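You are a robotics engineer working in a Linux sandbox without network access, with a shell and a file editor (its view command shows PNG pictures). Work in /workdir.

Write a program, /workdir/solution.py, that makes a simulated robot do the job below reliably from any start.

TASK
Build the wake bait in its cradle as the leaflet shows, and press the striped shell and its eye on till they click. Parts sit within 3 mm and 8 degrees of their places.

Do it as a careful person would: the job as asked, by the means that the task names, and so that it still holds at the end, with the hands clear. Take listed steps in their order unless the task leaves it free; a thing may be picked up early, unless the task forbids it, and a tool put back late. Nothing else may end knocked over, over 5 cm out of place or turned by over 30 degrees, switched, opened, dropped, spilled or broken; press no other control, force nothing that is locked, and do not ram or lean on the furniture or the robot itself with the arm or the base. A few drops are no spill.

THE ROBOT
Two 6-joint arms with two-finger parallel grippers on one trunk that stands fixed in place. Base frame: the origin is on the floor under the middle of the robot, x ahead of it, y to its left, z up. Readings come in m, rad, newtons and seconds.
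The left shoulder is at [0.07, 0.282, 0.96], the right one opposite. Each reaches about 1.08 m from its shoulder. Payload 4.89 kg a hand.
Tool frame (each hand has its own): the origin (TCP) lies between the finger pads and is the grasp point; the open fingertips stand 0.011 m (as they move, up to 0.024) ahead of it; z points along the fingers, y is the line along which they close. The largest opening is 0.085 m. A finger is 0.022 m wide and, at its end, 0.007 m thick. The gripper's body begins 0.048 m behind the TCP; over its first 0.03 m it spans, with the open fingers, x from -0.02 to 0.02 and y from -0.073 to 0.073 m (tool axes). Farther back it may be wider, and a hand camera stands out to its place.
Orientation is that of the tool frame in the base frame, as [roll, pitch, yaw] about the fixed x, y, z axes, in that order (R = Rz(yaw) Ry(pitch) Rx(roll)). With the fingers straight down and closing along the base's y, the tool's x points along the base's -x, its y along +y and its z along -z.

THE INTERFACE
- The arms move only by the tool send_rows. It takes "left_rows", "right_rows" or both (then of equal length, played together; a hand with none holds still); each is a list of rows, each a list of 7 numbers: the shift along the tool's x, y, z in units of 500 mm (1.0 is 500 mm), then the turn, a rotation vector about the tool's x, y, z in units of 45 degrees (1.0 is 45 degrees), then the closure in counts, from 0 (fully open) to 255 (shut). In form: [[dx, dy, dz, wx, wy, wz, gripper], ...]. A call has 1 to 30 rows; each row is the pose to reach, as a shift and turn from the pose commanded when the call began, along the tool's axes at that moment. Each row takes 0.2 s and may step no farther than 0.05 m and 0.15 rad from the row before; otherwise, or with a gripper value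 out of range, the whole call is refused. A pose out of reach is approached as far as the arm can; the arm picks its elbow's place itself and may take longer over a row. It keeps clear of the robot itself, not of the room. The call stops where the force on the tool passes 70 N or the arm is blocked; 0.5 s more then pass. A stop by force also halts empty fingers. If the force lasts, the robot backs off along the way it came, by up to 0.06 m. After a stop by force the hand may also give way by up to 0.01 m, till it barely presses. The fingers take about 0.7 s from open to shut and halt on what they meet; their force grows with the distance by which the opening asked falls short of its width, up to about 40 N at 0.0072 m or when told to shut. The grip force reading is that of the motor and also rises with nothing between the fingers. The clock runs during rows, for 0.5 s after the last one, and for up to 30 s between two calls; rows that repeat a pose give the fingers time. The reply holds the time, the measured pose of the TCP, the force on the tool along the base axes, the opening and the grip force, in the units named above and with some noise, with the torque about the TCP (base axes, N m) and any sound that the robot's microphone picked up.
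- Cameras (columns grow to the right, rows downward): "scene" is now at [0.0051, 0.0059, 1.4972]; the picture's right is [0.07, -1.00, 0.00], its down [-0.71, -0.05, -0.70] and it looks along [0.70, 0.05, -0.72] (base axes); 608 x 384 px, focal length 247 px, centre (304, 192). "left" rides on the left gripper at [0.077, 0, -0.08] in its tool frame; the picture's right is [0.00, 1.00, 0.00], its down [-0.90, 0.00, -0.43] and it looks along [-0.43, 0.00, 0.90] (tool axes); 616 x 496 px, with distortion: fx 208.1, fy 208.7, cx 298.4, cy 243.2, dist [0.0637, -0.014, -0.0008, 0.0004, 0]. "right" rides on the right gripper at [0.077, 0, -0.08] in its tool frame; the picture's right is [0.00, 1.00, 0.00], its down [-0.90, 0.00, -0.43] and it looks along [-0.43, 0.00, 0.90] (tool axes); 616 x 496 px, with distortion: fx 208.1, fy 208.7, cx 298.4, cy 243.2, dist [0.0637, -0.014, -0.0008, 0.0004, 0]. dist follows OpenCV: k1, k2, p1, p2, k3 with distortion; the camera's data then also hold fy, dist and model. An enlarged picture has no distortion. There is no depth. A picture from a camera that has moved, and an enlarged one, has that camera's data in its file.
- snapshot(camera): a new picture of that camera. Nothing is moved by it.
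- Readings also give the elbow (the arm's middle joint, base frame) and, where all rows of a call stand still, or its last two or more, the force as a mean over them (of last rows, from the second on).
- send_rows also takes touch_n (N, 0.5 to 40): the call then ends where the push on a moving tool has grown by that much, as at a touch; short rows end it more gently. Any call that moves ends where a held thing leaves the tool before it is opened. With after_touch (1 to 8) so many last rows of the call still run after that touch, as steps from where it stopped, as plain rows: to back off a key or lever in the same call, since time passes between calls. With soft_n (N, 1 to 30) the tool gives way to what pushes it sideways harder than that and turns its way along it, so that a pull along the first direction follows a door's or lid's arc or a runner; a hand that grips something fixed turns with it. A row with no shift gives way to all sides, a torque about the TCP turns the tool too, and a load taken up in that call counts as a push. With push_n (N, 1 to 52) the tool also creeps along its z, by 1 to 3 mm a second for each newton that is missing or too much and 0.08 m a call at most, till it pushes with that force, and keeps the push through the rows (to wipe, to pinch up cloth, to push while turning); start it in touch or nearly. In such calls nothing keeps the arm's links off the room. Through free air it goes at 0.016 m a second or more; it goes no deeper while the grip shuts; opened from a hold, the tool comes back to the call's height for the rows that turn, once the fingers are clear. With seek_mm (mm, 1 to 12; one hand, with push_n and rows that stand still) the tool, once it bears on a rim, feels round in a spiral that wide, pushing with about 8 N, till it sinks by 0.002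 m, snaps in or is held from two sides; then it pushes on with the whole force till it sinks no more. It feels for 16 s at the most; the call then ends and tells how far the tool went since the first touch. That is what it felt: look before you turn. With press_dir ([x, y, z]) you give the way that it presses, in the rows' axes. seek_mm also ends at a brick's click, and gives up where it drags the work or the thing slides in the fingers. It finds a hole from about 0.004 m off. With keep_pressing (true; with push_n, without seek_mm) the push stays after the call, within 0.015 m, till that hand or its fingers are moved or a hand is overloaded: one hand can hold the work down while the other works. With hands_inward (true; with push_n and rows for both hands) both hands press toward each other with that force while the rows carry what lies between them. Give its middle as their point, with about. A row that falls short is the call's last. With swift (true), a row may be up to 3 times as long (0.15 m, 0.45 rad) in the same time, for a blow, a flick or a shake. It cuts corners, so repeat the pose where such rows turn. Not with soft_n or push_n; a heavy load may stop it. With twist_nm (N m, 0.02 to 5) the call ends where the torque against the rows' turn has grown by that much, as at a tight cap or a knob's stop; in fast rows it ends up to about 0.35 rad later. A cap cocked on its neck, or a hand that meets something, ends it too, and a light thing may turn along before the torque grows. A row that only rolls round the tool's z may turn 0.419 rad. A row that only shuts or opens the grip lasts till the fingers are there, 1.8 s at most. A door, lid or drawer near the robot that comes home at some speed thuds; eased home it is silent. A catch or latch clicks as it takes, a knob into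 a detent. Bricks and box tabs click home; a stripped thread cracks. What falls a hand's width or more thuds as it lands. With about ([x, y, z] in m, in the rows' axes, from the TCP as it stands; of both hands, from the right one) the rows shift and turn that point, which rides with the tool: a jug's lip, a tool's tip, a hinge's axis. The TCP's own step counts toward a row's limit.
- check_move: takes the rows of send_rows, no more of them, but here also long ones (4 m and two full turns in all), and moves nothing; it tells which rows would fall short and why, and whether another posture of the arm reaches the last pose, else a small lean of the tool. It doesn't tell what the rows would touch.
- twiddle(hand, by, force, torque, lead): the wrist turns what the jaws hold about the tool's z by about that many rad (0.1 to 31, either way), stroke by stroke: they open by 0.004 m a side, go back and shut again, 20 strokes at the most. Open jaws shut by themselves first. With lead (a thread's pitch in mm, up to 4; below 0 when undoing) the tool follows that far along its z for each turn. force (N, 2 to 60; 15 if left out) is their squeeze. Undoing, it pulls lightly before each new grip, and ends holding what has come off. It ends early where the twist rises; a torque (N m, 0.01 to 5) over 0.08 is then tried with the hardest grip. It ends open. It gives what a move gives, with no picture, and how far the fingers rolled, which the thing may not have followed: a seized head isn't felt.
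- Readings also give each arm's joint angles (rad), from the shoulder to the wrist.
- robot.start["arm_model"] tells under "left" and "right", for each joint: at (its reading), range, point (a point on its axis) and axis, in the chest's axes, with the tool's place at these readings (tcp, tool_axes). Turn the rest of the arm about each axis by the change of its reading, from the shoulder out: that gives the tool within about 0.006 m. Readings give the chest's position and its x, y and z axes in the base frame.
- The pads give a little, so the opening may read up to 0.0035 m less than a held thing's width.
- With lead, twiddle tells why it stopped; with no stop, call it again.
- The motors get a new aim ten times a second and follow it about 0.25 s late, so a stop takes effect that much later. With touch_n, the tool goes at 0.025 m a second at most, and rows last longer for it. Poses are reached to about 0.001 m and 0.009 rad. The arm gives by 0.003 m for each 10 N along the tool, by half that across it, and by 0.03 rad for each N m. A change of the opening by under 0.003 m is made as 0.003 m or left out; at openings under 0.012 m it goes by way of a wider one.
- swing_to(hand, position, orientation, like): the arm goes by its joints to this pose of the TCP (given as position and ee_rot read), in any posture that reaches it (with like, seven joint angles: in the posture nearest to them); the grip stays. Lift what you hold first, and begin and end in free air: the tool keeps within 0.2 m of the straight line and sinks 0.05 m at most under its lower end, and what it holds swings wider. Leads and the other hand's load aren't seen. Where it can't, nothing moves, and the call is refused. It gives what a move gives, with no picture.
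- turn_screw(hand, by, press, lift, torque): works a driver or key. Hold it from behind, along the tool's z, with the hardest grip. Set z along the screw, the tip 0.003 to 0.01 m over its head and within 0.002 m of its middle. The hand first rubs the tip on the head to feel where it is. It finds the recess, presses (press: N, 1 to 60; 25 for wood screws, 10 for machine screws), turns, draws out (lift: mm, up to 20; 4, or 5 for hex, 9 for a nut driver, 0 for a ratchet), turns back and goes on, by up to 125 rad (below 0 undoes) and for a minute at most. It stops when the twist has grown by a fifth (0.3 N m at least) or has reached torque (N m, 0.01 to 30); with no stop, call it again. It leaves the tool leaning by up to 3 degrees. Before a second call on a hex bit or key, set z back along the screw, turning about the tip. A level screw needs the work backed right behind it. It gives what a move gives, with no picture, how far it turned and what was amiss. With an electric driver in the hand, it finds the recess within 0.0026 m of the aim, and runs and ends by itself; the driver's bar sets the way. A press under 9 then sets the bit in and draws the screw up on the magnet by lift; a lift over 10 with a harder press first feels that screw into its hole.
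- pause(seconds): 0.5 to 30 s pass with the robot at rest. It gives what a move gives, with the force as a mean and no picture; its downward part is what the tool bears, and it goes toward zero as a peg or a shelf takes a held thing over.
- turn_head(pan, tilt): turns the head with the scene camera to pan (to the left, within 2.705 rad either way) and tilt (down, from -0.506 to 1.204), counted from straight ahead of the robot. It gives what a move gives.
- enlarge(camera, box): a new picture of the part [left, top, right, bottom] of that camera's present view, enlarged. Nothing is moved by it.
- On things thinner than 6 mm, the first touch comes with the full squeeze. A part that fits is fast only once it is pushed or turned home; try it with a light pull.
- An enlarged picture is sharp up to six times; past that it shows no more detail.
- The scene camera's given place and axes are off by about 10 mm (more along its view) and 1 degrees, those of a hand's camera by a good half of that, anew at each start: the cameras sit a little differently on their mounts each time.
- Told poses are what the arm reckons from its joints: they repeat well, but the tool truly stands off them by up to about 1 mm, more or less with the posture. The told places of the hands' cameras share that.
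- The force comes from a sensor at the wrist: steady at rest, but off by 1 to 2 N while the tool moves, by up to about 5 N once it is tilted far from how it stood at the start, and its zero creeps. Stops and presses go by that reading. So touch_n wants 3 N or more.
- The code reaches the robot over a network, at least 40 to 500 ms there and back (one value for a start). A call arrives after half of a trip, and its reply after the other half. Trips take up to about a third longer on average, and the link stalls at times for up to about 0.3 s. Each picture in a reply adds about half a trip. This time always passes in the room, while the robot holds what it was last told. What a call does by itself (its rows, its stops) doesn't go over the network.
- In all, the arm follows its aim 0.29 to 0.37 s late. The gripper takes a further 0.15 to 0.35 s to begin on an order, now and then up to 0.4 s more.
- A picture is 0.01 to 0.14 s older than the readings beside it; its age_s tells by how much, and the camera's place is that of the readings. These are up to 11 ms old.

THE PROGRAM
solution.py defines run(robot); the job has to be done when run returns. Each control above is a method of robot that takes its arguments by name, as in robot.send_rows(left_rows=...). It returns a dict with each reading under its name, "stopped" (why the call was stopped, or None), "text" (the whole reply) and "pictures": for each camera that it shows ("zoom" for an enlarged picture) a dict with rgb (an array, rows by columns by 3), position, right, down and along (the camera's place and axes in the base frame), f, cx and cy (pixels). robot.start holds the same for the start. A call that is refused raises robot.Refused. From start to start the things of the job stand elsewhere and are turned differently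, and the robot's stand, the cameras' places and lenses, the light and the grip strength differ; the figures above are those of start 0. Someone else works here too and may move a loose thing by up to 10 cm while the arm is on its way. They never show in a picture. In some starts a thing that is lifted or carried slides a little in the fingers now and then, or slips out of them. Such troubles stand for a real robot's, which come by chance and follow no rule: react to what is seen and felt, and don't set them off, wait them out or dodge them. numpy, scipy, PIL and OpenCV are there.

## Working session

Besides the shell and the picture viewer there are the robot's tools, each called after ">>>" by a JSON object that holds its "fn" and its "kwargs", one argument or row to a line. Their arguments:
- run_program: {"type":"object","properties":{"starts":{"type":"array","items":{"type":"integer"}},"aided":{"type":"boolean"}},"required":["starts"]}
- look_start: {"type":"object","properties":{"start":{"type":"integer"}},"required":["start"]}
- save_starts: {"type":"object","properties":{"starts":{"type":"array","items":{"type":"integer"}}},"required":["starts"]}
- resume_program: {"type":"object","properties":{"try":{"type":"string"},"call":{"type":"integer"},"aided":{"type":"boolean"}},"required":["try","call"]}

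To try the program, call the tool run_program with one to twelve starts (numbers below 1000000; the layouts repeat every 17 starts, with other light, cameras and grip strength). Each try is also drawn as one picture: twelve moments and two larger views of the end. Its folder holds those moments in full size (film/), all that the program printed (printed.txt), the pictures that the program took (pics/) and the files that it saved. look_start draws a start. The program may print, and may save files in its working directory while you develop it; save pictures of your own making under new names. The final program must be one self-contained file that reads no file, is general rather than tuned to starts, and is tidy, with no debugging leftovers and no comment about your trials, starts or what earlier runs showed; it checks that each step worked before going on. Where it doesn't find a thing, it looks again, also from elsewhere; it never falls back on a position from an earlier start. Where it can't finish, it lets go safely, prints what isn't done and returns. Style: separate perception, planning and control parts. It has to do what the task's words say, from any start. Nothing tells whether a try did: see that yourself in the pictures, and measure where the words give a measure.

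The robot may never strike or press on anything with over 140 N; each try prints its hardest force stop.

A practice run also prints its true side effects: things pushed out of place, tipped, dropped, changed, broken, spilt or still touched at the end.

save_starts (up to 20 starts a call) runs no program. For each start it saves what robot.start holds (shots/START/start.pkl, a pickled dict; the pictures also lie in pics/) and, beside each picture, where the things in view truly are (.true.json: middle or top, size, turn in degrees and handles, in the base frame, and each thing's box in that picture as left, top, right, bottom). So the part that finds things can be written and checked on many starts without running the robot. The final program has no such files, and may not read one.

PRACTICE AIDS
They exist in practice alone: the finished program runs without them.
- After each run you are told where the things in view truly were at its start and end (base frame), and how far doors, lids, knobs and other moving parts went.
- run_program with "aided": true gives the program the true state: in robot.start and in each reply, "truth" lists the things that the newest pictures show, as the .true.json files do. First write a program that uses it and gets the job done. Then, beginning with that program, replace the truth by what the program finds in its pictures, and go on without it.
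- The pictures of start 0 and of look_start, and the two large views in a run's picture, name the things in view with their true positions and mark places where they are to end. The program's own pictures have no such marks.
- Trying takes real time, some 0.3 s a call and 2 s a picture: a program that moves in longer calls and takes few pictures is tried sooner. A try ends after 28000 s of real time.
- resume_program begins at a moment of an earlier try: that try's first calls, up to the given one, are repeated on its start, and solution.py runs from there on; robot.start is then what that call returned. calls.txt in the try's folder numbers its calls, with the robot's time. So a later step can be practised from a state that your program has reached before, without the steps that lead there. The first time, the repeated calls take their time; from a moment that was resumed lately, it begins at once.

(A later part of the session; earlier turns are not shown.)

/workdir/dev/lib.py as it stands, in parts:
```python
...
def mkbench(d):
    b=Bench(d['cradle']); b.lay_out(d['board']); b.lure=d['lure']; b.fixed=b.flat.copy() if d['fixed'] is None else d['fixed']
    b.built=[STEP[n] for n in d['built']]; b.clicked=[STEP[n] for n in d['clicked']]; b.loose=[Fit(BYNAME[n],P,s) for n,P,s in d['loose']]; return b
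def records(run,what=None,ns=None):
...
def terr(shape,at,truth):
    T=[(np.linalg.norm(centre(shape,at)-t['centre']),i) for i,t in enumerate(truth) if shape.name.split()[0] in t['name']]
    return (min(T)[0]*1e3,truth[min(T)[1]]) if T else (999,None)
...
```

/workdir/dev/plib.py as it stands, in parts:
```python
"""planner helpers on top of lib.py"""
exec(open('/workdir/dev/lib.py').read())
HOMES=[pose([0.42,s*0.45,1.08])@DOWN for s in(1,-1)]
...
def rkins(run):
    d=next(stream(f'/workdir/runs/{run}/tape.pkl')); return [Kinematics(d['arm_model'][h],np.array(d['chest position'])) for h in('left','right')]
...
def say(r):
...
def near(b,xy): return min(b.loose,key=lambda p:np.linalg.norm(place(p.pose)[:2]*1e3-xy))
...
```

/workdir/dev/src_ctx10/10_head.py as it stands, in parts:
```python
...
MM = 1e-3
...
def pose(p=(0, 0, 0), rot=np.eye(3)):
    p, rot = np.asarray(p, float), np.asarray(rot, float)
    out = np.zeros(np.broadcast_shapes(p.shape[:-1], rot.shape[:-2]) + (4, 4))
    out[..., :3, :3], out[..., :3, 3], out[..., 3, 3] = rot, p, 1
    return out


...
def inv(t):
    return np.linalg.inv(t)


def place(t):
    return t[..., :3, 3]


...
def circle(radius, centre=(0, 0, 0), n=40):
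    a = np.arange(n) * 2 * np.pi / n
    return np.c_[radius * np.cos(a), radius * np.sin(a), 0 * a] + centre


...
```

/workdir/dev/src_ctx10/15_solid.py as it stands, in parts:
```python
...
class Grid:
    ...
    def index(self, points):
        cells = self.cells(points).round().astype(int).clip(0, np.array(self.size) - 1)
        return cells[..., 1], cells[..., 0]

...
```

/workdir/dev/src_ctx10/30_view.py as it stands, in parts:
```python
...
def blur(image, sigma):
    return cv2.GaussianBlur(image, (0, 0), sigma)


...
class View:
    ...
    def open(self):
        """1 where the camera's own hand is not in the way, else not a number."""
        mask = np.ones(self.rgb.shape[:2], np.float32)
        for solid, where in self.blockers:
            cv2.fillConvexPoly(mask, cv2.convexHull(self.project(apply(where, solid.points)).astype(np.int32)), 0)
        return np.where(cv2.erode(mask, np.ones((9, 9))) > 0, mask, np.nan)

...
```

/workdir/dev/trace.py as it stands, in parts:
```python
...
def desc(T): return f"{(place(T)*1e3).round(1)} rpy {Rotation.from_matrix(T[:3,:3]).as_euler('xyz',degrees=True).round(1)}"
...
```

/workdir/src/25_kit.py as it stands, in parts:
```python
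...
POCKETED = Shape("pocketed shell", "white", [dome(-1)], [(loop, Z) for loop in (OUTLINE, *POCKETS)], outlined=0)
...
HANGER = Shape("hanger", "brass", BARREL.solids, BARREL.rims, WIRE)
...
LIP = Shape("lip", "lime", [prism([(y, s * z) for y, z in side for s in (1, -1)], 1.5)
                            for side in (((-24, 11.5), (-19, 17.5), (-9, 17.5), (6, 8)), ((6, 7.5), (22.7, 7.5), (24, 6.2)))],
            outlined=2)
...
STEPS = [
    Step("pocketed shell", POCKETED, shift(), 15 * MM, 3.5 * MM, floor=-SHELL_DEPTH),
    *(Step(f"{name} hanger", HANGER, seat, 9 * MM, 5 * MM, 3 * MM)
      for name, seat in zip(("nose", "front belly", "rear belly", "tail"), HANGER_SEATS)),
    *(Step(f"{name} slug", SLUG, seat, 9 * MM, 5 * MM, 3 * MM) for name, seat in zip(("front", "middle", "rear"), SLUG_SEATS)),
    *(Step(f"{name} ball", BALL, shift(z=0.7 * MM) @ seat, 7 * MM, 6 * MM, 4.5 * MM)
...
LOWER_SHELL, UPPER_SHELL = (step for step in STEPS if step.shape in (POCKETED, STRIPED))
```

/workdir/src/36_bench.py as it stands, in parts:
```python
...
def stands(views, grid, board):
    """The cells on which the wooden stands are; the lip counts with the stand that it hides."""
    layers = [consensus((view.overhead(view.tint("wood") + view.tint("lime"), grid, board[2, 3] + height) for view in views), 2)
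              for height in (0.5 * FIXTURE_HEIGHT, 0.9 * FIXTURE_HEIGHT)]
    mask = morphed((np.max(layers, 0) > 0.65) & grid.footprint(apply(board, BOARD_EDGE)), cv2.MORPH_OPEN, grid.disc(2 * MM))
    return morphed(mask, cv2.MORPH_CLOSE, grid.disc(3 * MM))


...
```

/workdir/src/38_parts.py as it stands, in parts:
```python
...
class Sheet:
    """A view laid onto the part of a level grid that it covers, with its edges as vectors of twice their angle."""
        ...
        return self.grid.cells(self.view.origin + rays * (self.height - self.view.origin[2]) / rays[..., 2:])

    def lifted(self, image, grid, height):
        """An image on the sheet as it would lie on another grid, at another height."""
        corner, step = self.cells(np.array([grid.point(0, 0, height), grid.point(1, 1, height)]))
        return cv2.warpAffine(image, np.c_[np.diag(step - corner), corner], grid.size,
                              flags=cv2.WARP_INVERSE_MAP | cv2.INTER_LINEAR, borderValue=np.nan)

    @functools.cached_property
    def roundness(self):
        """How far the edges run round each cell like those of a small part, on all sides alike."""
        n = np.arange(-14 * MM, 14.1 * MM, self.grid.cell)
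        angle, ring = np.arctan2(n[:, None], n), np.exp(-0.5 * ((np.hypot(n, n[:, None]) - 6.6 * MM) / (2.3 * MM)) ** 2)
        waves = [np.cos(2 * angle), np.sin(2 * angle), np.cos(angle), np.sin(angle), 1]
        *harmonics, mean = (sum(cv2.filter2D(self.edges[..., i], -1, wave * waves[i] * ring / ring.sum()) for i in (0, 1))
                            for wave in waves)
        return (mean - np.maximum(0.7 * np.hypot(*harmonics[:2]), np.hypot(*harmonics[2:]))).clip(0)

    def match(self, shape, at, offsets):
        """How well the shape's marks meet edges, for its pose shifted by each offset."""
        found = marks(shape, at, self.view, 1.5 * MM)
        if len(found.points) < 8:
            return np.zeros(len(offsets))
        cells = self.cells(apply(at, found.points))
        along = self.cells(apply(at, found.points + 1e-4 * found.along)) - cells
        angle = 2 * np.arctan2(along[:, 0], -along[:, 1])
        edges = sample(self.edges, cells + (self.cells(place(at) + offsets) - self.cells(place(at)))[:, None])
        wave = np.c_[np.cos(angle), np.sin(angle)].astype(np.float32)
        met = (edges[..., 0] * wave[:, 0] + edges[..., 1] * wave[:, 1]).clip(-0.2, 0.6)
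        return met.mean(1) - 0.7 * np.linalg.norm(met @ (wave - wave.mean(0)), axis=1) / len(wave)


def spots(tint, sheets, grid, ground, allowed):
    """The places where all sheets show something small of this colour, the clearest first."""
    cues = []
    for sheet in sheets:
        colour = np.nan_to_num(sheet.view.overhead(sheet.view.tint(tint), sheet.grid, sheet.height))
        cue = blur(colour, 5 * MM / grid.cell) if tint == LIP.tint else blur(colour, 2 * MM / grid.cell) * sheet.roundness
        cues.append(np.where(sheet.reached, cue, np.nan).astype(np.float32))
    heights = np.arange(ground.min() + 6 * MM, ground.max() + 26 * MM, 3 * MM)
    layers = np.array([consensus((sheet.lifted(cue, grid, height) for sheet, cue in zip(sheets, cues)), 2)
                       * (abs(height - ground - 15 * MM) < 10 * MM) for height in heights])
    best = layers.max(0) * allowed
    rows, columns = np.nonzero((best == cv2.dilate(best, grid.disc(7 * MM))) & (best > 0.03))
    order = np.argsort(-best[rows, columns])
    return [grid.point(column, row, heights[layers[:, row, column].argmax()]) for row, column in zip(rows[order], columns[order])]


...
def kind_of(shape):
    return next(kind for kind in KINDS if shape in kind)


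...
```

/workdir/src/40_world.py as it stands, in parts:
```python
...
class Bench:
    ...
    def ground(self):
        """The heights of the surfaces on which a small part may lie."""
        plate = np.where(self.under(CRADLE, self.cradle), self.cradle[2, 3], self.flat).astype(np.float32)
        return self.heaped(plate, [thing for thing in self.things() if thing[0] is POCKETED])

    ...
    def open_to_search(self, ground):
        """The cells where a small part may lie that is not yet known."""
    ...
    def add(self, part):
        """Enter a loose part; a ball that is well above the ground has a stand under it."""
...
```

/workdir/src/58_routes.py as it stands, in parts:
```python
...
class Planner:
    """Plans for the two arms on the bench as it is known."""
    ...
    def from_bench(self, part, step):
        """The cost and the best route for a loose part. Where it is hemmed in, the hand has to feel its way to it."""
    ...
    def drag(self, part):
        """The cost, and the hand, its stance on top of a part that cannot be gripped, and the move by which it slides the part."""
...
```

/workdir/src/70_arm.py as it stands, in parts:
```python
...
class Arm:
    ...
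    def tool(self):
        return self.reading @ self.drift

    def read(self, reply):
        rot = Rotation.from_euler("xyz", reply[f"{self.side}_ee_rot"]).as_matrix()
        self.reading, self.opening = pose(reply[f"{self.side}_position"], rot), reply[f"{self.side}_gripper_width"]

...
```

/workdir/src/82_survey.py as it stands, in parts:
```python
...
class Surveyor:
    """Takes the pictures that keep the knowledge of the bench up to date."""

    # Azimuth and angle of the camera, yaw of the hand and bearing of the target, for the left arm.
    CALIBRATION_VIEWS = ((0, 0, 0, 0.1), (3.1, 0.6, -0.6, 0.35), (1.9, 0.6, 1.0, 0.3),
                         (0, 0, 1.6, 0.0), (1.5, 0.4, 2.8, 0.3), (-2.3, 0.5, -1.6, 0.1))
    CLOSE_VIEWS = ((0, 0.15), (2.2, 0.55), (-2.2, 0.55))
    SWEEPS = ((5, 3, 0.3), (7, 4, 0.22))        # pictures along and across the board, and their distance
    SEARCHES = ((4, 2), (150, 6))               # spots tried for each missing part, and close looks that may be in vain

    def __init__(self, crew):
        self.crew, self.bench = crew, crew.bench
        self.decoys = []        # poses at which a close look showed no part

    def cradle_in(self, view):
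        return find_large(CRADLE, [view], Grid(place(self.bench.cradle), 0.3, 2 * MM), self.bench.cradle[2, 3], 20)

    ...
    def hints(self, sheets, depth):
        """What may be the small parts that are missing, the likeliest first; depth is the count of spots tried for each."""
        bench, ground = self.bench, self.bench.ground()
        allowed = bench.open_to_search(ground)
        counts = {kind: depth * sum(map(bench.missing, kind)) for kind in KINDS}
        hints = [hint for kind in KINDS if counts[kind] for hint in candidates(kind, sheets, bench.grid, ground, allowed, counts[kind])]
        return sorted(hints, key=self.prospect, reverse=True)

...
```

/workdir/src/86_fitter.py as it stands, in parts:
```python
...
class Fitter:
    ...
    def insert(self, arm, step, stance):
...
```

```bash
cd /workdir; cp -r src dev/src_ctx11; cat dev/ed.py; python3 - <<'EOF'
import sys; sys.path.insert(0,'/workdir/dev'); from ed import *
s=open('/workdir/src/38_parts.py').read()
old=s[s.index("    def match(self, shape, at, offsets):"):]
s=s.replace('''    def match(self, shape, at, offsets):''','''    @functools.cached_property
    def enclosure(self):
        """How far each cell has edges on four sides, as near as those of a small part that lies or stands."""
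        sides, n = [], round(10 * MM / self.grid.cell)
        for x, y, _ in circle(1, n=16):
            ray = np.zeros((2 * n + 1, 2 * n + 1), np.uint8)
            cv2.line(ray, *((round(n + reach * n * x), round(n + reach * n * y)) for reach in (0.45, 0.95)), 1)
            sides.append(cv2.dilate(blur(self.edges @ np.float32([x * x - y * y, 2 * x * y]), 1), ray))
        return blur(np.reshape(sides, (4, 4, *self.reached.shape)).min(0).max(0).clip(0), 1.5)

    def match(self, shape, at, offsets):''')
s=s.replace('''        cue = blur(colour, 5 * MM / grid.cell) if tint == LIP.tint else blur(colour, 2 * MM / grid.cell) * sheet.roundness
''','''        if tint == LIP.tint:
            cue = blur(colour, 5 * MM / grid.cell)
        else:
            cue = blur(colour, 2 * MM / grid.cell) * (sheet.enclosure + 0.3 * sheet.roundness)
''').replace("(best > 0.03))","(best > 0.1))")
open('/workdir/src/38_parts.py','w').write(s)
EOF
cat > /tmp/c3.py <<'EOF'
exec(open('/workdir/dev/plib.py').read())
for run in sys.argv[1:]:
    r=old(int(run))[0] if run.isdigit() else next(records(run,['sweep']))
    b=mkbench(r['after']); t0=time.time(); sheets=[Sheet(v,b.grid,b.board[2,3]+10*MM) for v in r['views']]
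    S=Surveyor(type('C',(),dict(bench=b)))
    H=S.hints(sheets,4); o=[]
    for h in H:
        e=min(terr(s,h.pose,r['truth'])[0] if s is not HANGER else min([np.linalg.norm(place(h.pose)-t['centre'])*1e3-12 for t in r['truth'] if 'hanger' in t['name']]) for s in kind_of(h.shape))
        o.append(f"{h.shape.name[:2]}{h.promise*100:.0f}"+('' if abs(e)<6 else '!'))
    lip=spots('lime',sheets,b.grid,b.ground(),b.open_to_search(b.ground()))
    print(run,f'{time.time()-t0:.0f}s',len(lip),' '.join(o),flush=True)
EOF
(python3 /tmp/c3.py 031_start15 031_start14 031_start11 031_start13 029_start9 029_start12 031_start16 > /tmp/o1 2>&1 &  python3 /tmp/c3.py 0 2 3 5 6 7 8 10 > /tmp/o2 2>&1; wait); cat /tmp/o1 /tmp/o2
```

```text
def sub(path, old, new, count=1):
    path='/workdir/'+path if not path.startswith('/') else path
    s=open(path).read(); assert old in s, (path, old); open(path,'w').write(s.replace(old,new,count))
def between(path, start, end, new):
    path='/workdir/'+path
    s=open(path).read(); i=s.index(start); j=s.index(end,i+len(start)) if end else len(s); open(path,'w').write(s[:i]+new+s[j:])
031_start15 22s 5 ha46 ha45 ba37 ey36 ha36 sl35 li33 sl33 ba31 sl31 ba30 ha29 sl18! sl18! sl18! sl15! sl15! sl15! sl13! sl13! sl10! sl10! sl9! ba8! sl7! li7! li6! sl5! sl5! ba5! li5! sl4! sl4!
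031_start14 20s 10 ey45 ha45 ha44 ha43 ha43 sl32 sl30! ba30 ba30 sl28 sl28 li24! sl21! sl20! ba18! ba18! sl18! sl17! sl17! sl15! sl14! sl14! sl11! li11! li7! sl7! sl7! li6! sl6! sl6! sl6!
031_start11 20s 3 ha45 ha43 ha42 ey42 ba36 ba34 ba34 li31 sl30 ha20 sl20! sl19! sl19! sl16! sl16! sl15! sl15! ba14! sl14! ba13! sl9! sl9! sl6! li6! sl3! sl3! li3!
031_start13 21s 6 ha43 ha42 ey41 ha38 sl34 sl32 ha31 ba31 ba30 ba29 li29 sl22! sl21! sl19! sl18! sl18! sl16! sl15! sl15! ba12! ba10! li8! sl7! sl6! sl5! li4! sl4! ey4! sl3!
029_start9 22s 4 ey48 ha44 ha42 ha40 li35 ba32 sl31 ba28 ha27 sl27 sl26 sl22! sl21! sl21! sl20 sl16! sl14! sl12! sl12! sl11! sl10! sl9! sl9! li7! li7! sl6! sl5! li4! sl3! sl3!
029_start12 21s 9 ha48 ha46 ey46 sl38 ha38 ba36 ba33 sl33 ha32 ba25 sl25 li21 sl19! sl15! sl15! sl14! sl13! ba12! sl11! sl11! sl10! ba8! sl8! li8! sl8! sl7! li5! sl5! li4! sl4! sl3!
031_start16 21s 9 ey50 ha43 ha42 ha42 ha41 li34 sl32 ba30 ba28 ba27 sl26 sl22 sl19! sl18! sl15! sl15! sl14! sl14! sl12! ba11! sl10! ba9! li7! sl7! sl6! sl6! sl6! sl6! li5! li5! sl4! sl3!
0 22s 6 ey49 ha47 ha46 ha43 ha42 sl32 ba32 sl31 sl29 ba27 li27 ba26 sl25! sl20! sl16! ba15! ba14! ba10! sl8! ba7! ba7! li7! sl6! sl6! li5! li5! sl5! sl5! sl4! sl4! sl4!
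2 21s 15 ha50 ey42 ha41 ha38 sl36 ba33 sl32 ba30 sl29 ba29 li27 ha25 ba16! sl16! ba15! ba15! sl12! sl12! ba11! sl11! sl9! sl8! sl7! li7! li6! sl5! sl5! sl5! ba4! sl4! ha3 sl3!
3 22s 5 ha51 ey41 ha40 ha37 ha36 sl30 ba26 ba25 sl25! sl24 sl21! sl21! sl20 sl20 sl18! li15 sl13! sl11! sl11! sl9! sl9! sl8! sl7! li6! sl6! li5! sl5! sl4! sl4!
5 22s 5 ha45 ha44 ha42 ey39 ha35 ba35 li31 sl28 ba28 ba28 sl26 sl22 sl20! sl20! sl17! sl16! sl14! sl13! sl11! ba10! sl10! sl9! sl9! sl7! li7! li6! sl5! sl5! sl4! sl4! sl3!
6 21s 5 ey45 ha44 ba34 li32 ha32 ba30 ha30 sl29 sl29 sl27 ha27 ba27 sl18! ba17! sl15! sl15! sl14! sl12! sl9! li9! sl9! sl8! sl6! li6! li6! sl5! sl4! ba4!
7 23s 7 ey51 ha47 ha45 ha43 ha35 sl32 sl32 li31 ba31 ba26 ba26 sl25 sl21! sl19! sl18! sl18! sl16! sl14! sl13! sl12! ba11! sl9! sl8! sl8! sl8! sl8! ba8! li7! sl7! sl7! ey6!
8 21s 4 ha43 ha42 ha42 ey42 ha40 sl31 ba30 sl25 sl24! li23! sl22! sl17! sl17! sl16! sl16! sl15! sl14! li11! ba10! sl9! ba9! sl9! sl8! sl8! sl6! sl6! sl6! li6! sl5! li5! sl4! sl3! sl3!
10 22s 5 ha47 ha45 ha43! ey42 ha36 sl32 sl32 ba30 sl27 sl27! li26 sl26 ba25 sl18! sl18! sl16! ba16! sl15! ba11! sl10! sl9! li9! sl9! sl8! sl7! sl6! li6! li6! sl5!
```

```bash
cd /workdir; sed -i 's/SEARCHES = ((4, 2), (150, 6))  /SEARCHES = ((5, 2), (150, 6))  /' src/82_survey.py; cat src/58_routes.py; cat > /tmp/c4.py <<'EOF'
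exec(open('/workdir/dev/plib.py').read())
run='031_start15'
r=next(records(run,['sweep']))
b=mkbench(r['after']); sheets=[Sheet(v,b.grid,b.board[2,3]+10*MM) for v in r['views']]
S=Surveyor(type('C',(),dict(bench=b)))
H=[h for h in S.hints(sheets,4) if h.shape is HANGER]
for h in H: print(desc(h.pose),h.support); b.add(h)
P=Planner(rkins(run),HOMES,b)
b.built=[LOWER_SHELL]; b.loose=[p for p in b.loose if p.shape is not POCKETED]
h=near(b,(617,-231))
for st in STEPS[1:5]:
    c,rt=P.from_bench(h,st); print(st.name,round(c,2),say(rt))
EOF
python3 /tmp/c4.py
```

```text
# ======================================================================================
# Planning: how a part gets to its seat
# ======================================================================================

TAKING_SPARES, LEAVING_SPARES = (11 * MM, 6 * MM), (4 * MM,)
HANDOVER_SPARE, BACK_OFF = 10 * MM, 60 * MM
HANDOVER_COST, DETOUR_COST, DARING_COST = 2.5, 1.5, 3.0


@dataclass
class Route:
    """Which hand takes a part and how; then how it puts it in or passes it on. With neither, it sets it aside."""
    hand: int
    pick: Stance = None
    put: Stance = None
    handover: tuple = None      # the stances of the giving and the taking hand in the part's frame


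@dataclass
class Load:
    """A part in a hand: its pose in the tool's frame, its width between the pads, and the tries left with this grip."""
    shape: Shape
    held: np.ndarray
    width: float
    tries: int = 3


class InHand:
    """Stands in for the stances at the start of a route when the part is held already."""

    def __init__(self, load):
        self.grips = Grips(inv(load.held)[None], np.array([load.width]), np.array([load.width]), np.zeros(1))
        self.bounds = np.zeros(1)

    def best(self, grip):
        return 0.0, None


def box_gap(first, second, relative):
    """A lower bound on the distance between two boxes, for poses of the second in the frame of the first."""
    def one_way(own, other, at):
        middle = at[..., :3, :3] @ other.mean(0) + place(at) - own.mean(0)
        return (abs(middle) - abs(at[..., :3, :3]) @ np.ptp(other, axis=0) / 2 - np.ptp(own, axis=0) / 2).max(-1)

    return np.maximum(one_way(first, second, relative), one_way(second, first, inv(relative)))


def plan_meeting(kins, homes, terrain, board, grips):
    """A pose for a part, over the board if it can be, at which both hands reach their grips (the left one first)."""
    turns = pairs(tilts([(angle, round(22 * np.sin(angle))) for angle in np.arange(1, 11) * np.pi / 11]), spins(24))
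    for x in np.arange(board[0, 3] - 0.08, 0.5, -0.05):
        parts = pairs(pose(corners((x,), (0, -0.12, 0.12), board[2, 3] + np.array([0.12, 0.19, 0.26]))), turns)
        left, right = parts @ grips[0], parts @ grips[1]
        poses = [(kin, tools @ shift(z=-back)) for back in (BACK_OFF, 0) for kin, tools in zip(kins, (left, right))]
        costs = (tightness(np.min([kin.room(tools) for kin, tools in poses], 0), 9 * MM, 30 * MM) + 4 * parts[:, 2, 3]
                 + np.maximum(left[:, 2, 2], right[:, 2, 2]) + 0.6 * (left[:, 1, 2] - right[:, 1, 2]) + abs(parts[:, 1, 3]))
        for batch in cheapest(costs):
            for i in batch[np.min([terrain.clearance(kin, tools[batch], FULL_OPENING) for kin, tools in poses], 0) > 15 * MM]:
                if all(kin.room(kin.between(home, tools[i], 0.02, 0.06)).min() > 5 * MM for home, (kin, tools) in zip(homes, poses)):
                    return parts[i]
    raise Trouble("the hands cannot meet")


class Planner:
    """Plans for the two arms on the bench as it is known."""

    def __init__(self, kins, homes, bench):
        self.kins, self.homes, self.bench = kins, homes, bench
        self.shunned, self.known = [], (None, None)

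    def terrain(self, floor=None, without=None, daring=0):
        heights = self.bench.heights(without, daring)
        if floor is not None:
            return Terrain(self.bench.grid, heights, floor)
        if not np.array_equal(heights, self.known[0]):
            self.known = heights, Terrain(self.bench.grid, heights, self.bench.table - 0.01)
        return self.known[1]

    def picks(self, part, without, daring=0):
        terrain, grips = self.terrain(self.bench.floor_under(part), without, daring), grips_of(part.shape)
        return {hand: Stances(kin, terrain, part.shape, part.pose, grips, TAKING_SPARES, 0, self.shunned)
                for hand, kin in enumerate(self.kins)}

    def from_bench(self, part, step):
        """The cost and the best route for a loose part. Where it is hemmed in, the hand has to feel its way to it."""
        best = np.inf, None
        for daring in range(4 if self.bench.hemmed_in(part) else 1):
            if best[0] > DARING_COST * (daring + 2):
                cost, route = self.from_picks(self.picks(part, part, daring), part, step)
                best = cheaper(best, (cost + DARING_COST * daring, route))
        return best

    def from_picks(self, starts, part, step):
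        best = self.onward(starts, step, part)
        cost, pick, hand = cheaper(*((*start.handiest(), hand) for hand, start in starts.items()))
        if cost + DETOUR_COST + 0.5 < best[0]:
            load = Load(part.shape, inv(pick.tool) @ pick.part, pick.width)
            best = cheaper(best, (cost + self.detour(hand, pick.tool, load, step, part), Route(hand, pick)))
        return best

    def from_hand(self, hand, tool, load, step):
        """The best route for a part that is held."""
        best = self.onward({hand: InHand(load)}, step)
        if best[0] > DETOUR_COST + 0.5:
            best = cheaper((self.detour(hand, tool, load, step), Route(hand)), best)
        return best[1]

    def detour(self, hand, tool, load, step, part=None):
        """What it costs to set a part down in the open and to take it from there."""
        stance = self.aside(hand, tool, load, part)
        if stance is None:
            return np.inf
        return DETOUR_COST + min(self.onward(self.picks(Fit(load.shape, stance.part, 1), part), step, part)[0], 12)

    def onward(self, starts, step, part=None):
        terrain = self.terrain(self.bench.lure[2, 3] + step.floor, part)
        best = np.inf, None

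        @functools.lru_cache(maxsize=None)
        def puts(hand, grips):
            return Stances(self.kins[hand], terrain, step.shape, self.bench.seat(step), grips, LEAVING_SPARES, step.drop, self.shunned)

        for hand, start in starts.items():
            end, costs = puts(hand, start.grips), start.grips.costs
            direct = best_of(costs + start.bounds + end.bounds, lambda i: (
                costs[i] + start.best(i)[0] + end.best(i)[0], Route(hand, start.best(i)[1], end.best(i)[1])))
            best = cheaper(best, direct)
        for hand, start in starts.items():
            if best[0] > HANDOVER_COST + 1 + (start.bounds + start.grips.costs).min():
                best = cheaper(best, self.passed_on(hand, start, puts(1 - hand, grips_of(step.shape)), step.shape))
        return best

    def passed_on(self, hand, start, end, shape):
        """The best route in which one hand passes the part to the other."""
        grips = end.grips
        chosen = np.argsort(grips.costs + end.bounds)[:120]
        end_costs = np.array([grips.costs[i] + end.best(i)[0] for i in chosen])
        chosen, end_costs = chosen[np.isfinite(end_costs)], end_costs[np.isfinite(end_costs)]
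        if not len(chosen):
            return np.inf, None
        symmetries = SYMMETRIES[shape][np.arange(len(SYMMETRIES[shape])) % 6 < 2]
        takers, end_costs = pairs(symmetries, grips.tools[chosen]), np.tile(end_costs, len(symmetries))
        width = grips.widths[chosen[0]]
        taking = Stance(None, np.eye(4), width, grips.spans[chosen[0]] + HANDOVER_SPARE)
        taker_hulls = hand_hulls(width, taking.opening)

        def fitting(i, boxes):
            """For each taking grip, its cost beside giving grip i, judged by the first boxes of both hands."""
            relative = inv(start.grips.tools[i]) @ takers
            costs = np.where(relative[:, 2, 2] < 0.3, end_costs - 0.3 * (1 - relative[:, 2, 2]) + 0.6, np.inf)
            hulls = hand_hulls(start.grips.widths[i], start.grips.widths[i] + HANDOVER_SPARE)
            for a, b in itertools.product(range(boxes), repeat=2):
                open_ = np.isfinite(costs)
                gap = box_gap(hulls[a], taker_hulls[b], relative[open_])
                costs[open_] += 1.5 * tightness(gap, 0.7 * MM, 4 * MM) if a == b == 0 else tightness(gap, 4 * MM, 8 * MM)
            return costs

        def evaluate(i):
            costs = HANDOVER_COST + start.grips.costs[i] + start.best(i)[0] + fitting(i, 4)
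            giving = Stance(start.grips.tools[i], np.eye(4), start.grips.widths[i], start.grips.widths[i] + HANDOVER_SPARE)
            return costs.min(), Route(hand, start.best(i)[1], handover=(giving, replace(taking, tool=takers[costs.argmin()])))

        bounds = HANDOVER_COST + start.grips.costs + start.bounds
        bounds[np.argsort(bounds)[1200:]] = np.inf
        for i in np.flatnonzero(np.isfinite(bounds)):
            bounds[i] += fitting(i, 1).min()
        return best_of(bounds, evaluate)

    def meeting(self, route):
        """The stances of the giving and the taking hand in the air."""
        grips = [stance.tool for stance in route.handover][::1 - 2 * route.hand]
        part = plan_meeting(self.kins, self.homes, self.terrain(), self.bench.board, grips)
        return [replace(stance, tool=part @ stance.tool, part=part) for stance in route.handover]

    def headroom(self, hand, part, stance):
        """How far above a stance the hand is clear of the part and of all else."""
        tips = apply(stance.tool, fingertips(stance.width, stance.opening))[:, 2].min()
        lifts = apply(part.pose, part.shape.bulk)[:, 2].max() - tips + np.arange(5, 130, 5) * MM
        gaps = self.terrain().clearance(self.kins[hand], pose(np.outer(lifts, Z)) @ stance.tool, stance.opening)
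        return lifts[np.argmax(np.minimum(gaps, 0.4 * MM))]

    def lookout(self, hand, step, stance):
        """Where a hand waits over the lure so that its camera sees both the part and its seat."""
        hover = shift(z=step.entry + 15 * MM) @ stance.tool
        if step.shape not in SHELLS:
            return hover
        tools = pose(np.outer((0.06, -0.06, 0.04, -0.04), self.bench.lure[:3, 1]) + 0.015 * Z) @ hover
        kin = self.kins[hand]
        gaps = np.minimum(kin.room(tools), self.terrain().clearance(kin, tools, stance.opening))
        return tools[np.argmax(np.minimum(gaps, 12 * MM))]

    def openness(self, points, floor, without):
        """How far points lie from the nearest thing on a floor, or from its edge."""
        bare = abs(self.bench.heights(without) - floor) < MM
        return cv2.distanceTransform(bare.astype(np.uint8), cv2.DIST_L2, 5)[self.bench.grid.index(points)] * self.bench.grid.cell

    def farness(self, points):
        """From 0 where a hand can stand upright over the points to 1 where neither can."""
        return ramp(np.max([kin.room(pose(points + 0.06 * Z) @ DOWN) for kin in self.kins], 0), 0.025, -0.02)

    def aside(self, hand, tool, load, without=None):
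        """The stance in which a hand sets its load down on a clear spot of the board, or None."""
        kin, board, opening = self.kins[hand], self.bench.board, load.width + 6 * MM
        if angle_between(tool[:3, 2], -Z) > Stances.STEEPEST + 0.05:
            tool = swing(tool[:3, 2], -Z) @ tool
        tool, bulk = pose(rot=tool[:3, :3]), apply(load.held, load.shape.bulk)
        depth = min(apply(tool, bulk)[:, 2].min(), apply(tool, fingertips(load.width, opening))[:, 2].min())
        spots = apply(board, corners(np.linspace(-0.15, 0.15, 21), np.linspace(-0.255, 0.255, 35), (-depth,)))
        tools = pairs(pose(spots), spins(16) @ tool)
        parts = tools @ load.held
        room = self.openness(apply(tools, bulk[::len(bulk) // 25]), board[2, 3], without).min(1)
        costs = (3 * tightness(room, 5 * MM, 40 * MM) + tightness(kin.room(shift(z=0.04) @ tools), 3 * MM, 20 * MM)
                 + 2 * self.farness(place(parts)) + distance(parts, board))
        for shunned in self.shunned:
            costs += 2 * ramp(distance(tools, shunned), 0.1, 0.02)
        terrain = self.terrain(board[2, 3], without)
        for batch in cheapest(costs):
            for i in batch[terrain.clearance(kin, tools[batch], opening) > 4 * MM]:
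                return Stance(tools[i], parts[i], load.width, opening)
        return None

    def pulls(self, part, floor):
        """Level moves that would draw a shell broadside into the open, and their costs."""
        moves = np.vstack([circle(length, n=24) for length in (0.02, 0.03, 0.04, 0.05)]) @ level(part.pose)[:3, :3].T
        ways = apply(part.pose, part.shape.bulk[::4]) + np.multiply.outer((0.3, 0.5, 0.75, 1), moves)[:, :, None]
        room = self.openness(ways, floor, part).min(2)
        costs = 2 * tightness(room[-1] * (room.min(0) > 0), 3 * MM, 25 * MM) + 30 * (0.05 - np.linalg.norm(moves, axis=1))
        return moves, costs + 4 * abs(unit(moves) @ part.pose[:3, 0])

    def rake(self, part):
        """The cost, and the hand, its stance behind a shell that lies too far off, and the move by which it draws it nearer."""
        floor, bulk, best = self.bench.floor_under(part), apply(part.pose, part.shape.bulk), (np.inf, None)
        width, height = 0.07, 3 * MM
        with_part, without_part = self.terrain(floor), self.terrain(floor, part)
        leans = pairs(turn(Y, np.radians(np.arange(0, 56, 5))), spins(2) @ DOWN)
        for (hand, kin), (move, cost) in itertools.product(enumerate(self.kins), list(zip(*self.pulls(part, floor)))):
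            ahead = unit(move)
            nearing = ahead @ unit((kin.base - place(part.pose)) * [1, 1, 0])
            if nearing < 0.6 or cost >= best[0]:
                continue
            tools = turn(Z, np.arctan2(move[1], move[0])) @ leans
            tips = apply(tools, fingertips(width, width))
            rear = place(part.pose) + ahead * ((bulk - place(part.pose)) @ ahead).min()
            spots = rear - np.outer((tips @ ahead).max(1), ahead)
            tools = pose(np.c_[spots[:, :2], floor + height - tips[..., 2].min(1)]) @ tools
            tools = pairs(pose(np.outer(np.arange(4, 30, 3) * -MM, ahead)), tools)
            costs = (cost + 1 - nearing + tightness(kin.room(shift(z=0.03) @ tools), 2 * MM, 15 * MM)
                     + angle_between(tools[:, :3, 2], -Z) + aversion(tools, self.shunned))
            for batch in cheapest(np.where(costs < best[0], costs, np.inf)):
                gaps = with_part.clearance(kin, tools[batch], width)
                for i, gap in zip(batch[gaps > 3 * MM], gaps[gaps > 3 * MM]):
                    way = move + ahead * gap
                    if costs[i] < best[0] and without_part.clearance(kin, pose(np.linspace(0, way, 6)) @ tools[i], width).min() > 2 * MM:
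                        best = costs[i], (hand, Stance(tools[i], part.pose, width, width), way)
        return best

    def slides(self, part, terrain):
        """Level moves after which a part could be gripped, and their costs."""
        bench, bulk, grips = self.bench, apply(part.pose, part.shape.bulk[::3]), grips_of(part.shape)
        moves = np.vstack([circle(length * MM, n=24) for length in (14, 22, 34, 50, 70, 100, 135)]) @ bench.cradle[:3, :3].T
        ways = bulk + np.multiply.outer(np.linspace(0, 1, 12), moves)[:, :, None]
        snagged = (terrain.gap(ways) == 0).mean(2)
        overhang = (bench.flat[bench.grid.index(ways[-1])] < terrain.floor - MM).mean(1)
        brink = min(part.pose[0, 3] - 2 * MM, apply(bench.board, BOARD_EDGE)[:, 0].min() - 5 * MM)
        costs = 4 * overhang + 12 * np.linalg.norm(moves, axis=1) + 30 * (snagged.max(0) - snagged[0])
        costs[(snagged.max(0) > snagged[0] + 0.04) | (part.pose[0, 3] + moves[:, 0] < brink)] = np.inf
        few = grips.some(np.flatnonzero(grips.costs < 3), 6000 // len(SYMMETRIES[part.shape]))
        for i in np.flatnonzero(np.isfinite(costs)):
            costs[i] += min(Stances(kin, terrain, part.shape, pose(moves[i]) @ part.pose, few, (18 * MM,)).handiest(40)[0]
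                            for kin in self.kins)
        return moves, costs

    def drag(self, part):
        """The cost, and the hand, its stance on top of a part that cannot be gripped, and the move by which it slides the part."""
        terrain, best = self.terrain(min(self.bench.floor_under(part), self.bench.board[2, 3]), part), (np.inf, None)
        width, count = (35 * MM, 2) if part.shape in SHELLS else (0.0, 12)
        body = apply(part.pose, part.shape.solids[0].points)
        top = np.r_[(place(part.pose) if part.shape in SHELLS else body.mean(0))[:2], body[:, 2].max()]
        tools = pose(rot=level(part.pose)[:3, :3]) @ pairs(spins(count), turn(Y, np.radians(np.arange(-20, 41, 10)))) @ DOWN
        tips = apply(tools, fingertips(width, width))
        tools = pose(top - np.average(tips, 1, np.exp(-tips[..., 2:] / MM) + 0 * tips)) @ tools
        moves, move_costs = self.slides(part, terrain)
        for move, cost in sorted(zip(moves, move_costs), key=lambda each: each[1]):
            ways = pose(np.linspace(0, move, 5) - 2 * MM * Z)[:, None] @ tools
            for hand, kin in enumerate(self.kins) if cost < best[0] else ():
                gaps = terrain.clearance(kin, ways.reshape(-1, 4, 4), width).reshape(5, -1).min(0)
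                costs = (cost + tightness(kin.room(shift(z=0.03) @ ways).min(0), 2 * MM, 15 * MM) + tightness(gaps, 0.4 * MM, 5 * MM)
                         + 2 * angle_between(tools[:, :3, 2], -Z) + aversion(tools, self.shunned))
                best = cheaper(best, (costs.min(), (hand, Stance(tools[costs.argmin()], part.pose, width, max(width, 0.04)), move)))
        return best

    def pressing(self, point):
        """The hand, and the pose in which its shut fingertips stand on a point."""
        tools = pose(point) @ pairs(tilts(((0.1, 8), (0.2, 8), (0.3, 8))), spins(12) @ DOWN @ shift(z=-tip_reach(0)))
        costs = np.array([tightness(kin.room(shift(z=0.03) @ tools), 2 * MM, 15 * MM) + 6 * angle_between(tools[:, :3, 2], -Z)
                          - 0.1 * kin.room(tools) + 0.3 * abs(tools[:, :3, 1] @ self.bench.lure[:3, 0]) for kin in self.kins])
        hand, i = np.unravel_index(costs.argmin(), costs.shape)
        if not np.isfinite(costs.min()):
            raise Trouble("the lure is out of reach")
        return hand, tools[i]


[ 943.9 -135.3  757.3] rpy [   2.5   -0.  -106.4] 0.862764917601707
[ 757.1 -106.4  757.2] rpy [   0.1   -1.6 -150.5] 0.8239839304829725
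[ 606.3 -198.7  743.6] rpy [ 87.9  -9.8 108.7] 0.809749186038971
[ 617.3 -230.   743.9] rpy [ 84.7 -11.3  13.3] 0.6538923257940027
nose hanger inf NONE
front belly hanger inf NONE
rear belly hanger inf NONE
tail hanger inf NONE
```

```bash
cd /workdir; cat >> /tmp/c4.py <<'EOF'
for pitch in (-25,-35,-45):
    h.pose=pose([0.618,-0.2305,0.745],Rotation.from_euler('xyz',[90,pitch,10],degrees=True).as_matrix())
    for st in STEPS[1:5:2]:
        t0=time.time(); c,rt=P.from_bench(h,st); print(pitch,st.name,round(c,2),say(rt),round(time.time()-t0))
h.pose=H[3].pose=pose([0.6173,-0.230,0.7449],Rotation.from_euler('xyz',[90,-11,13],degrees=True).as_matrix())
t0=time.time(); c,d=P.drag(h); print(c,d and d[2],time.time()-t0)
EOF
python3 /tmp/c4.py | tail -7
```

```text
-25 nose hanger 4.08 L w2 lean -5/0 yaw 9 o12 u26 v-5 HANDOVER 90 1
-25 rear belly hanger 4.08 L w2 lean -5/0 yaw 9 o12 u26 v-5 HANDOVER 90 1
-35 nose hanger 3.6 L w2 lean 4/0 yaw 9 o12 u18 v-12 HANDOVER 90 1
-35 rear belly hanger 3.6 L w2 lean 4/0 yaw 9 o12 u18 v-12 HANDOVER 90 1
-45 nose hanger 3.55 L w2 lean 5/0 yaw 9 o12 u15 v-15 HANDOVER 90 1
-45 rear belly hanger 3.55 L w2 lean 5/0 yaw 9 o12 u15 v-15 HANDOVER 90 1
3.267495530729496 [-0.   -0.02  0.  ] 0.3865079879760742
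```

```bash
cd /workdir; cat dev/record.py | head -70; cat > /tmp/b1.py <<'EOF'
exec(open('/workdir/dev/plib.py').read())
ims=[]
for run in ['031_start23','031_start16','031_start14','031_start13','031_start11','029_start9','029_start12']:
  for r in records(run,['in_hand']):
    if r['shape'] is not LIP: continue
    v=r['views'][0]; tool=v.tool; held=r['held'] if 'held' in r else None
    if not ims: print(r.keys())
    at=tool@r['held']; res=r['pose']
    d=inv(tool)@res; 
    print(run,r['n'],'before',desc(r['held']),'after',desc(d),round(r['support'],2))
    ims.append(1)
EOF
python3 /tmp/b1.py
```

```text
# records perception inputs for offline work
def _pv(v): return dict(n=v.n,camera=v.camera,colour=v.lens.board_colour.copy(),tool=v.blockers[0][1],opening=v.opening)
def _pb(b,full=False): return dict(cradle=b.cradle,lure=b.lure,board=b.board,fixed=(b.fixed*1e3).astype(np.float16) if 0 else (b.fixed.astype(np.float32) if full else None),built=[s.name for s in b.built],clicked=[s.name for s in b.clicked],loose=[(p.shape.name,p.pose,p.support) for p in b.loose])
_SN={id(v):k for k,v in list(globals().items()) if isinstance(v,Shape)}
def _rec(what,views,**k):
    with open(globals().get('LOGPATH','log.pkl'),'ab') as f: pickle.dump(dict(what=what,n=G.tape.n,views=[_pv(v) for v in views],**k),f)
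_look=Arm.look
def _look2(self,*a):
    v=_look(self,*a); v.n=G.tape.n; v.opening=self.opening; return v
Arm.look=_look2
_mb=Surveyor.map_bench
def _mb2(self,views):
    b=_pb(self.bench); r=_mb(self,views); _rec('sweep',views,bench=b,after=_pb(self.bench,True)); return r
Surveyor.map_bench=_mb2
_id=Surveyor.identify
def _id2(self,kind,views,spot):
    _rec('close',views,bench=_pb(self.bench),kind=_SN[id(kind[0])],spot=spot); return _id(self,kind,views,spot)
Surveyor.identify=_id2
def _hook(who,shape,at,views,r,a,k):
    if who!='close': _rec(who,views,shape=_SN[id(shape)],at=at,pose=r.pose,support=r.support,bench=_pb(G.job.bench))
G.hook=_hook
dict_keys(['what', 'n', 'views', 'shape', 'at', 'pose', 'support', 'bench', 'run', 'truth'])Traceback (most recent call last):
  File "/tmp/b1.py", line 8, in <module>
    at=tool@r['held']; res=r['pose']
            ~^^^^^^^^
KeyError: 'held'
```

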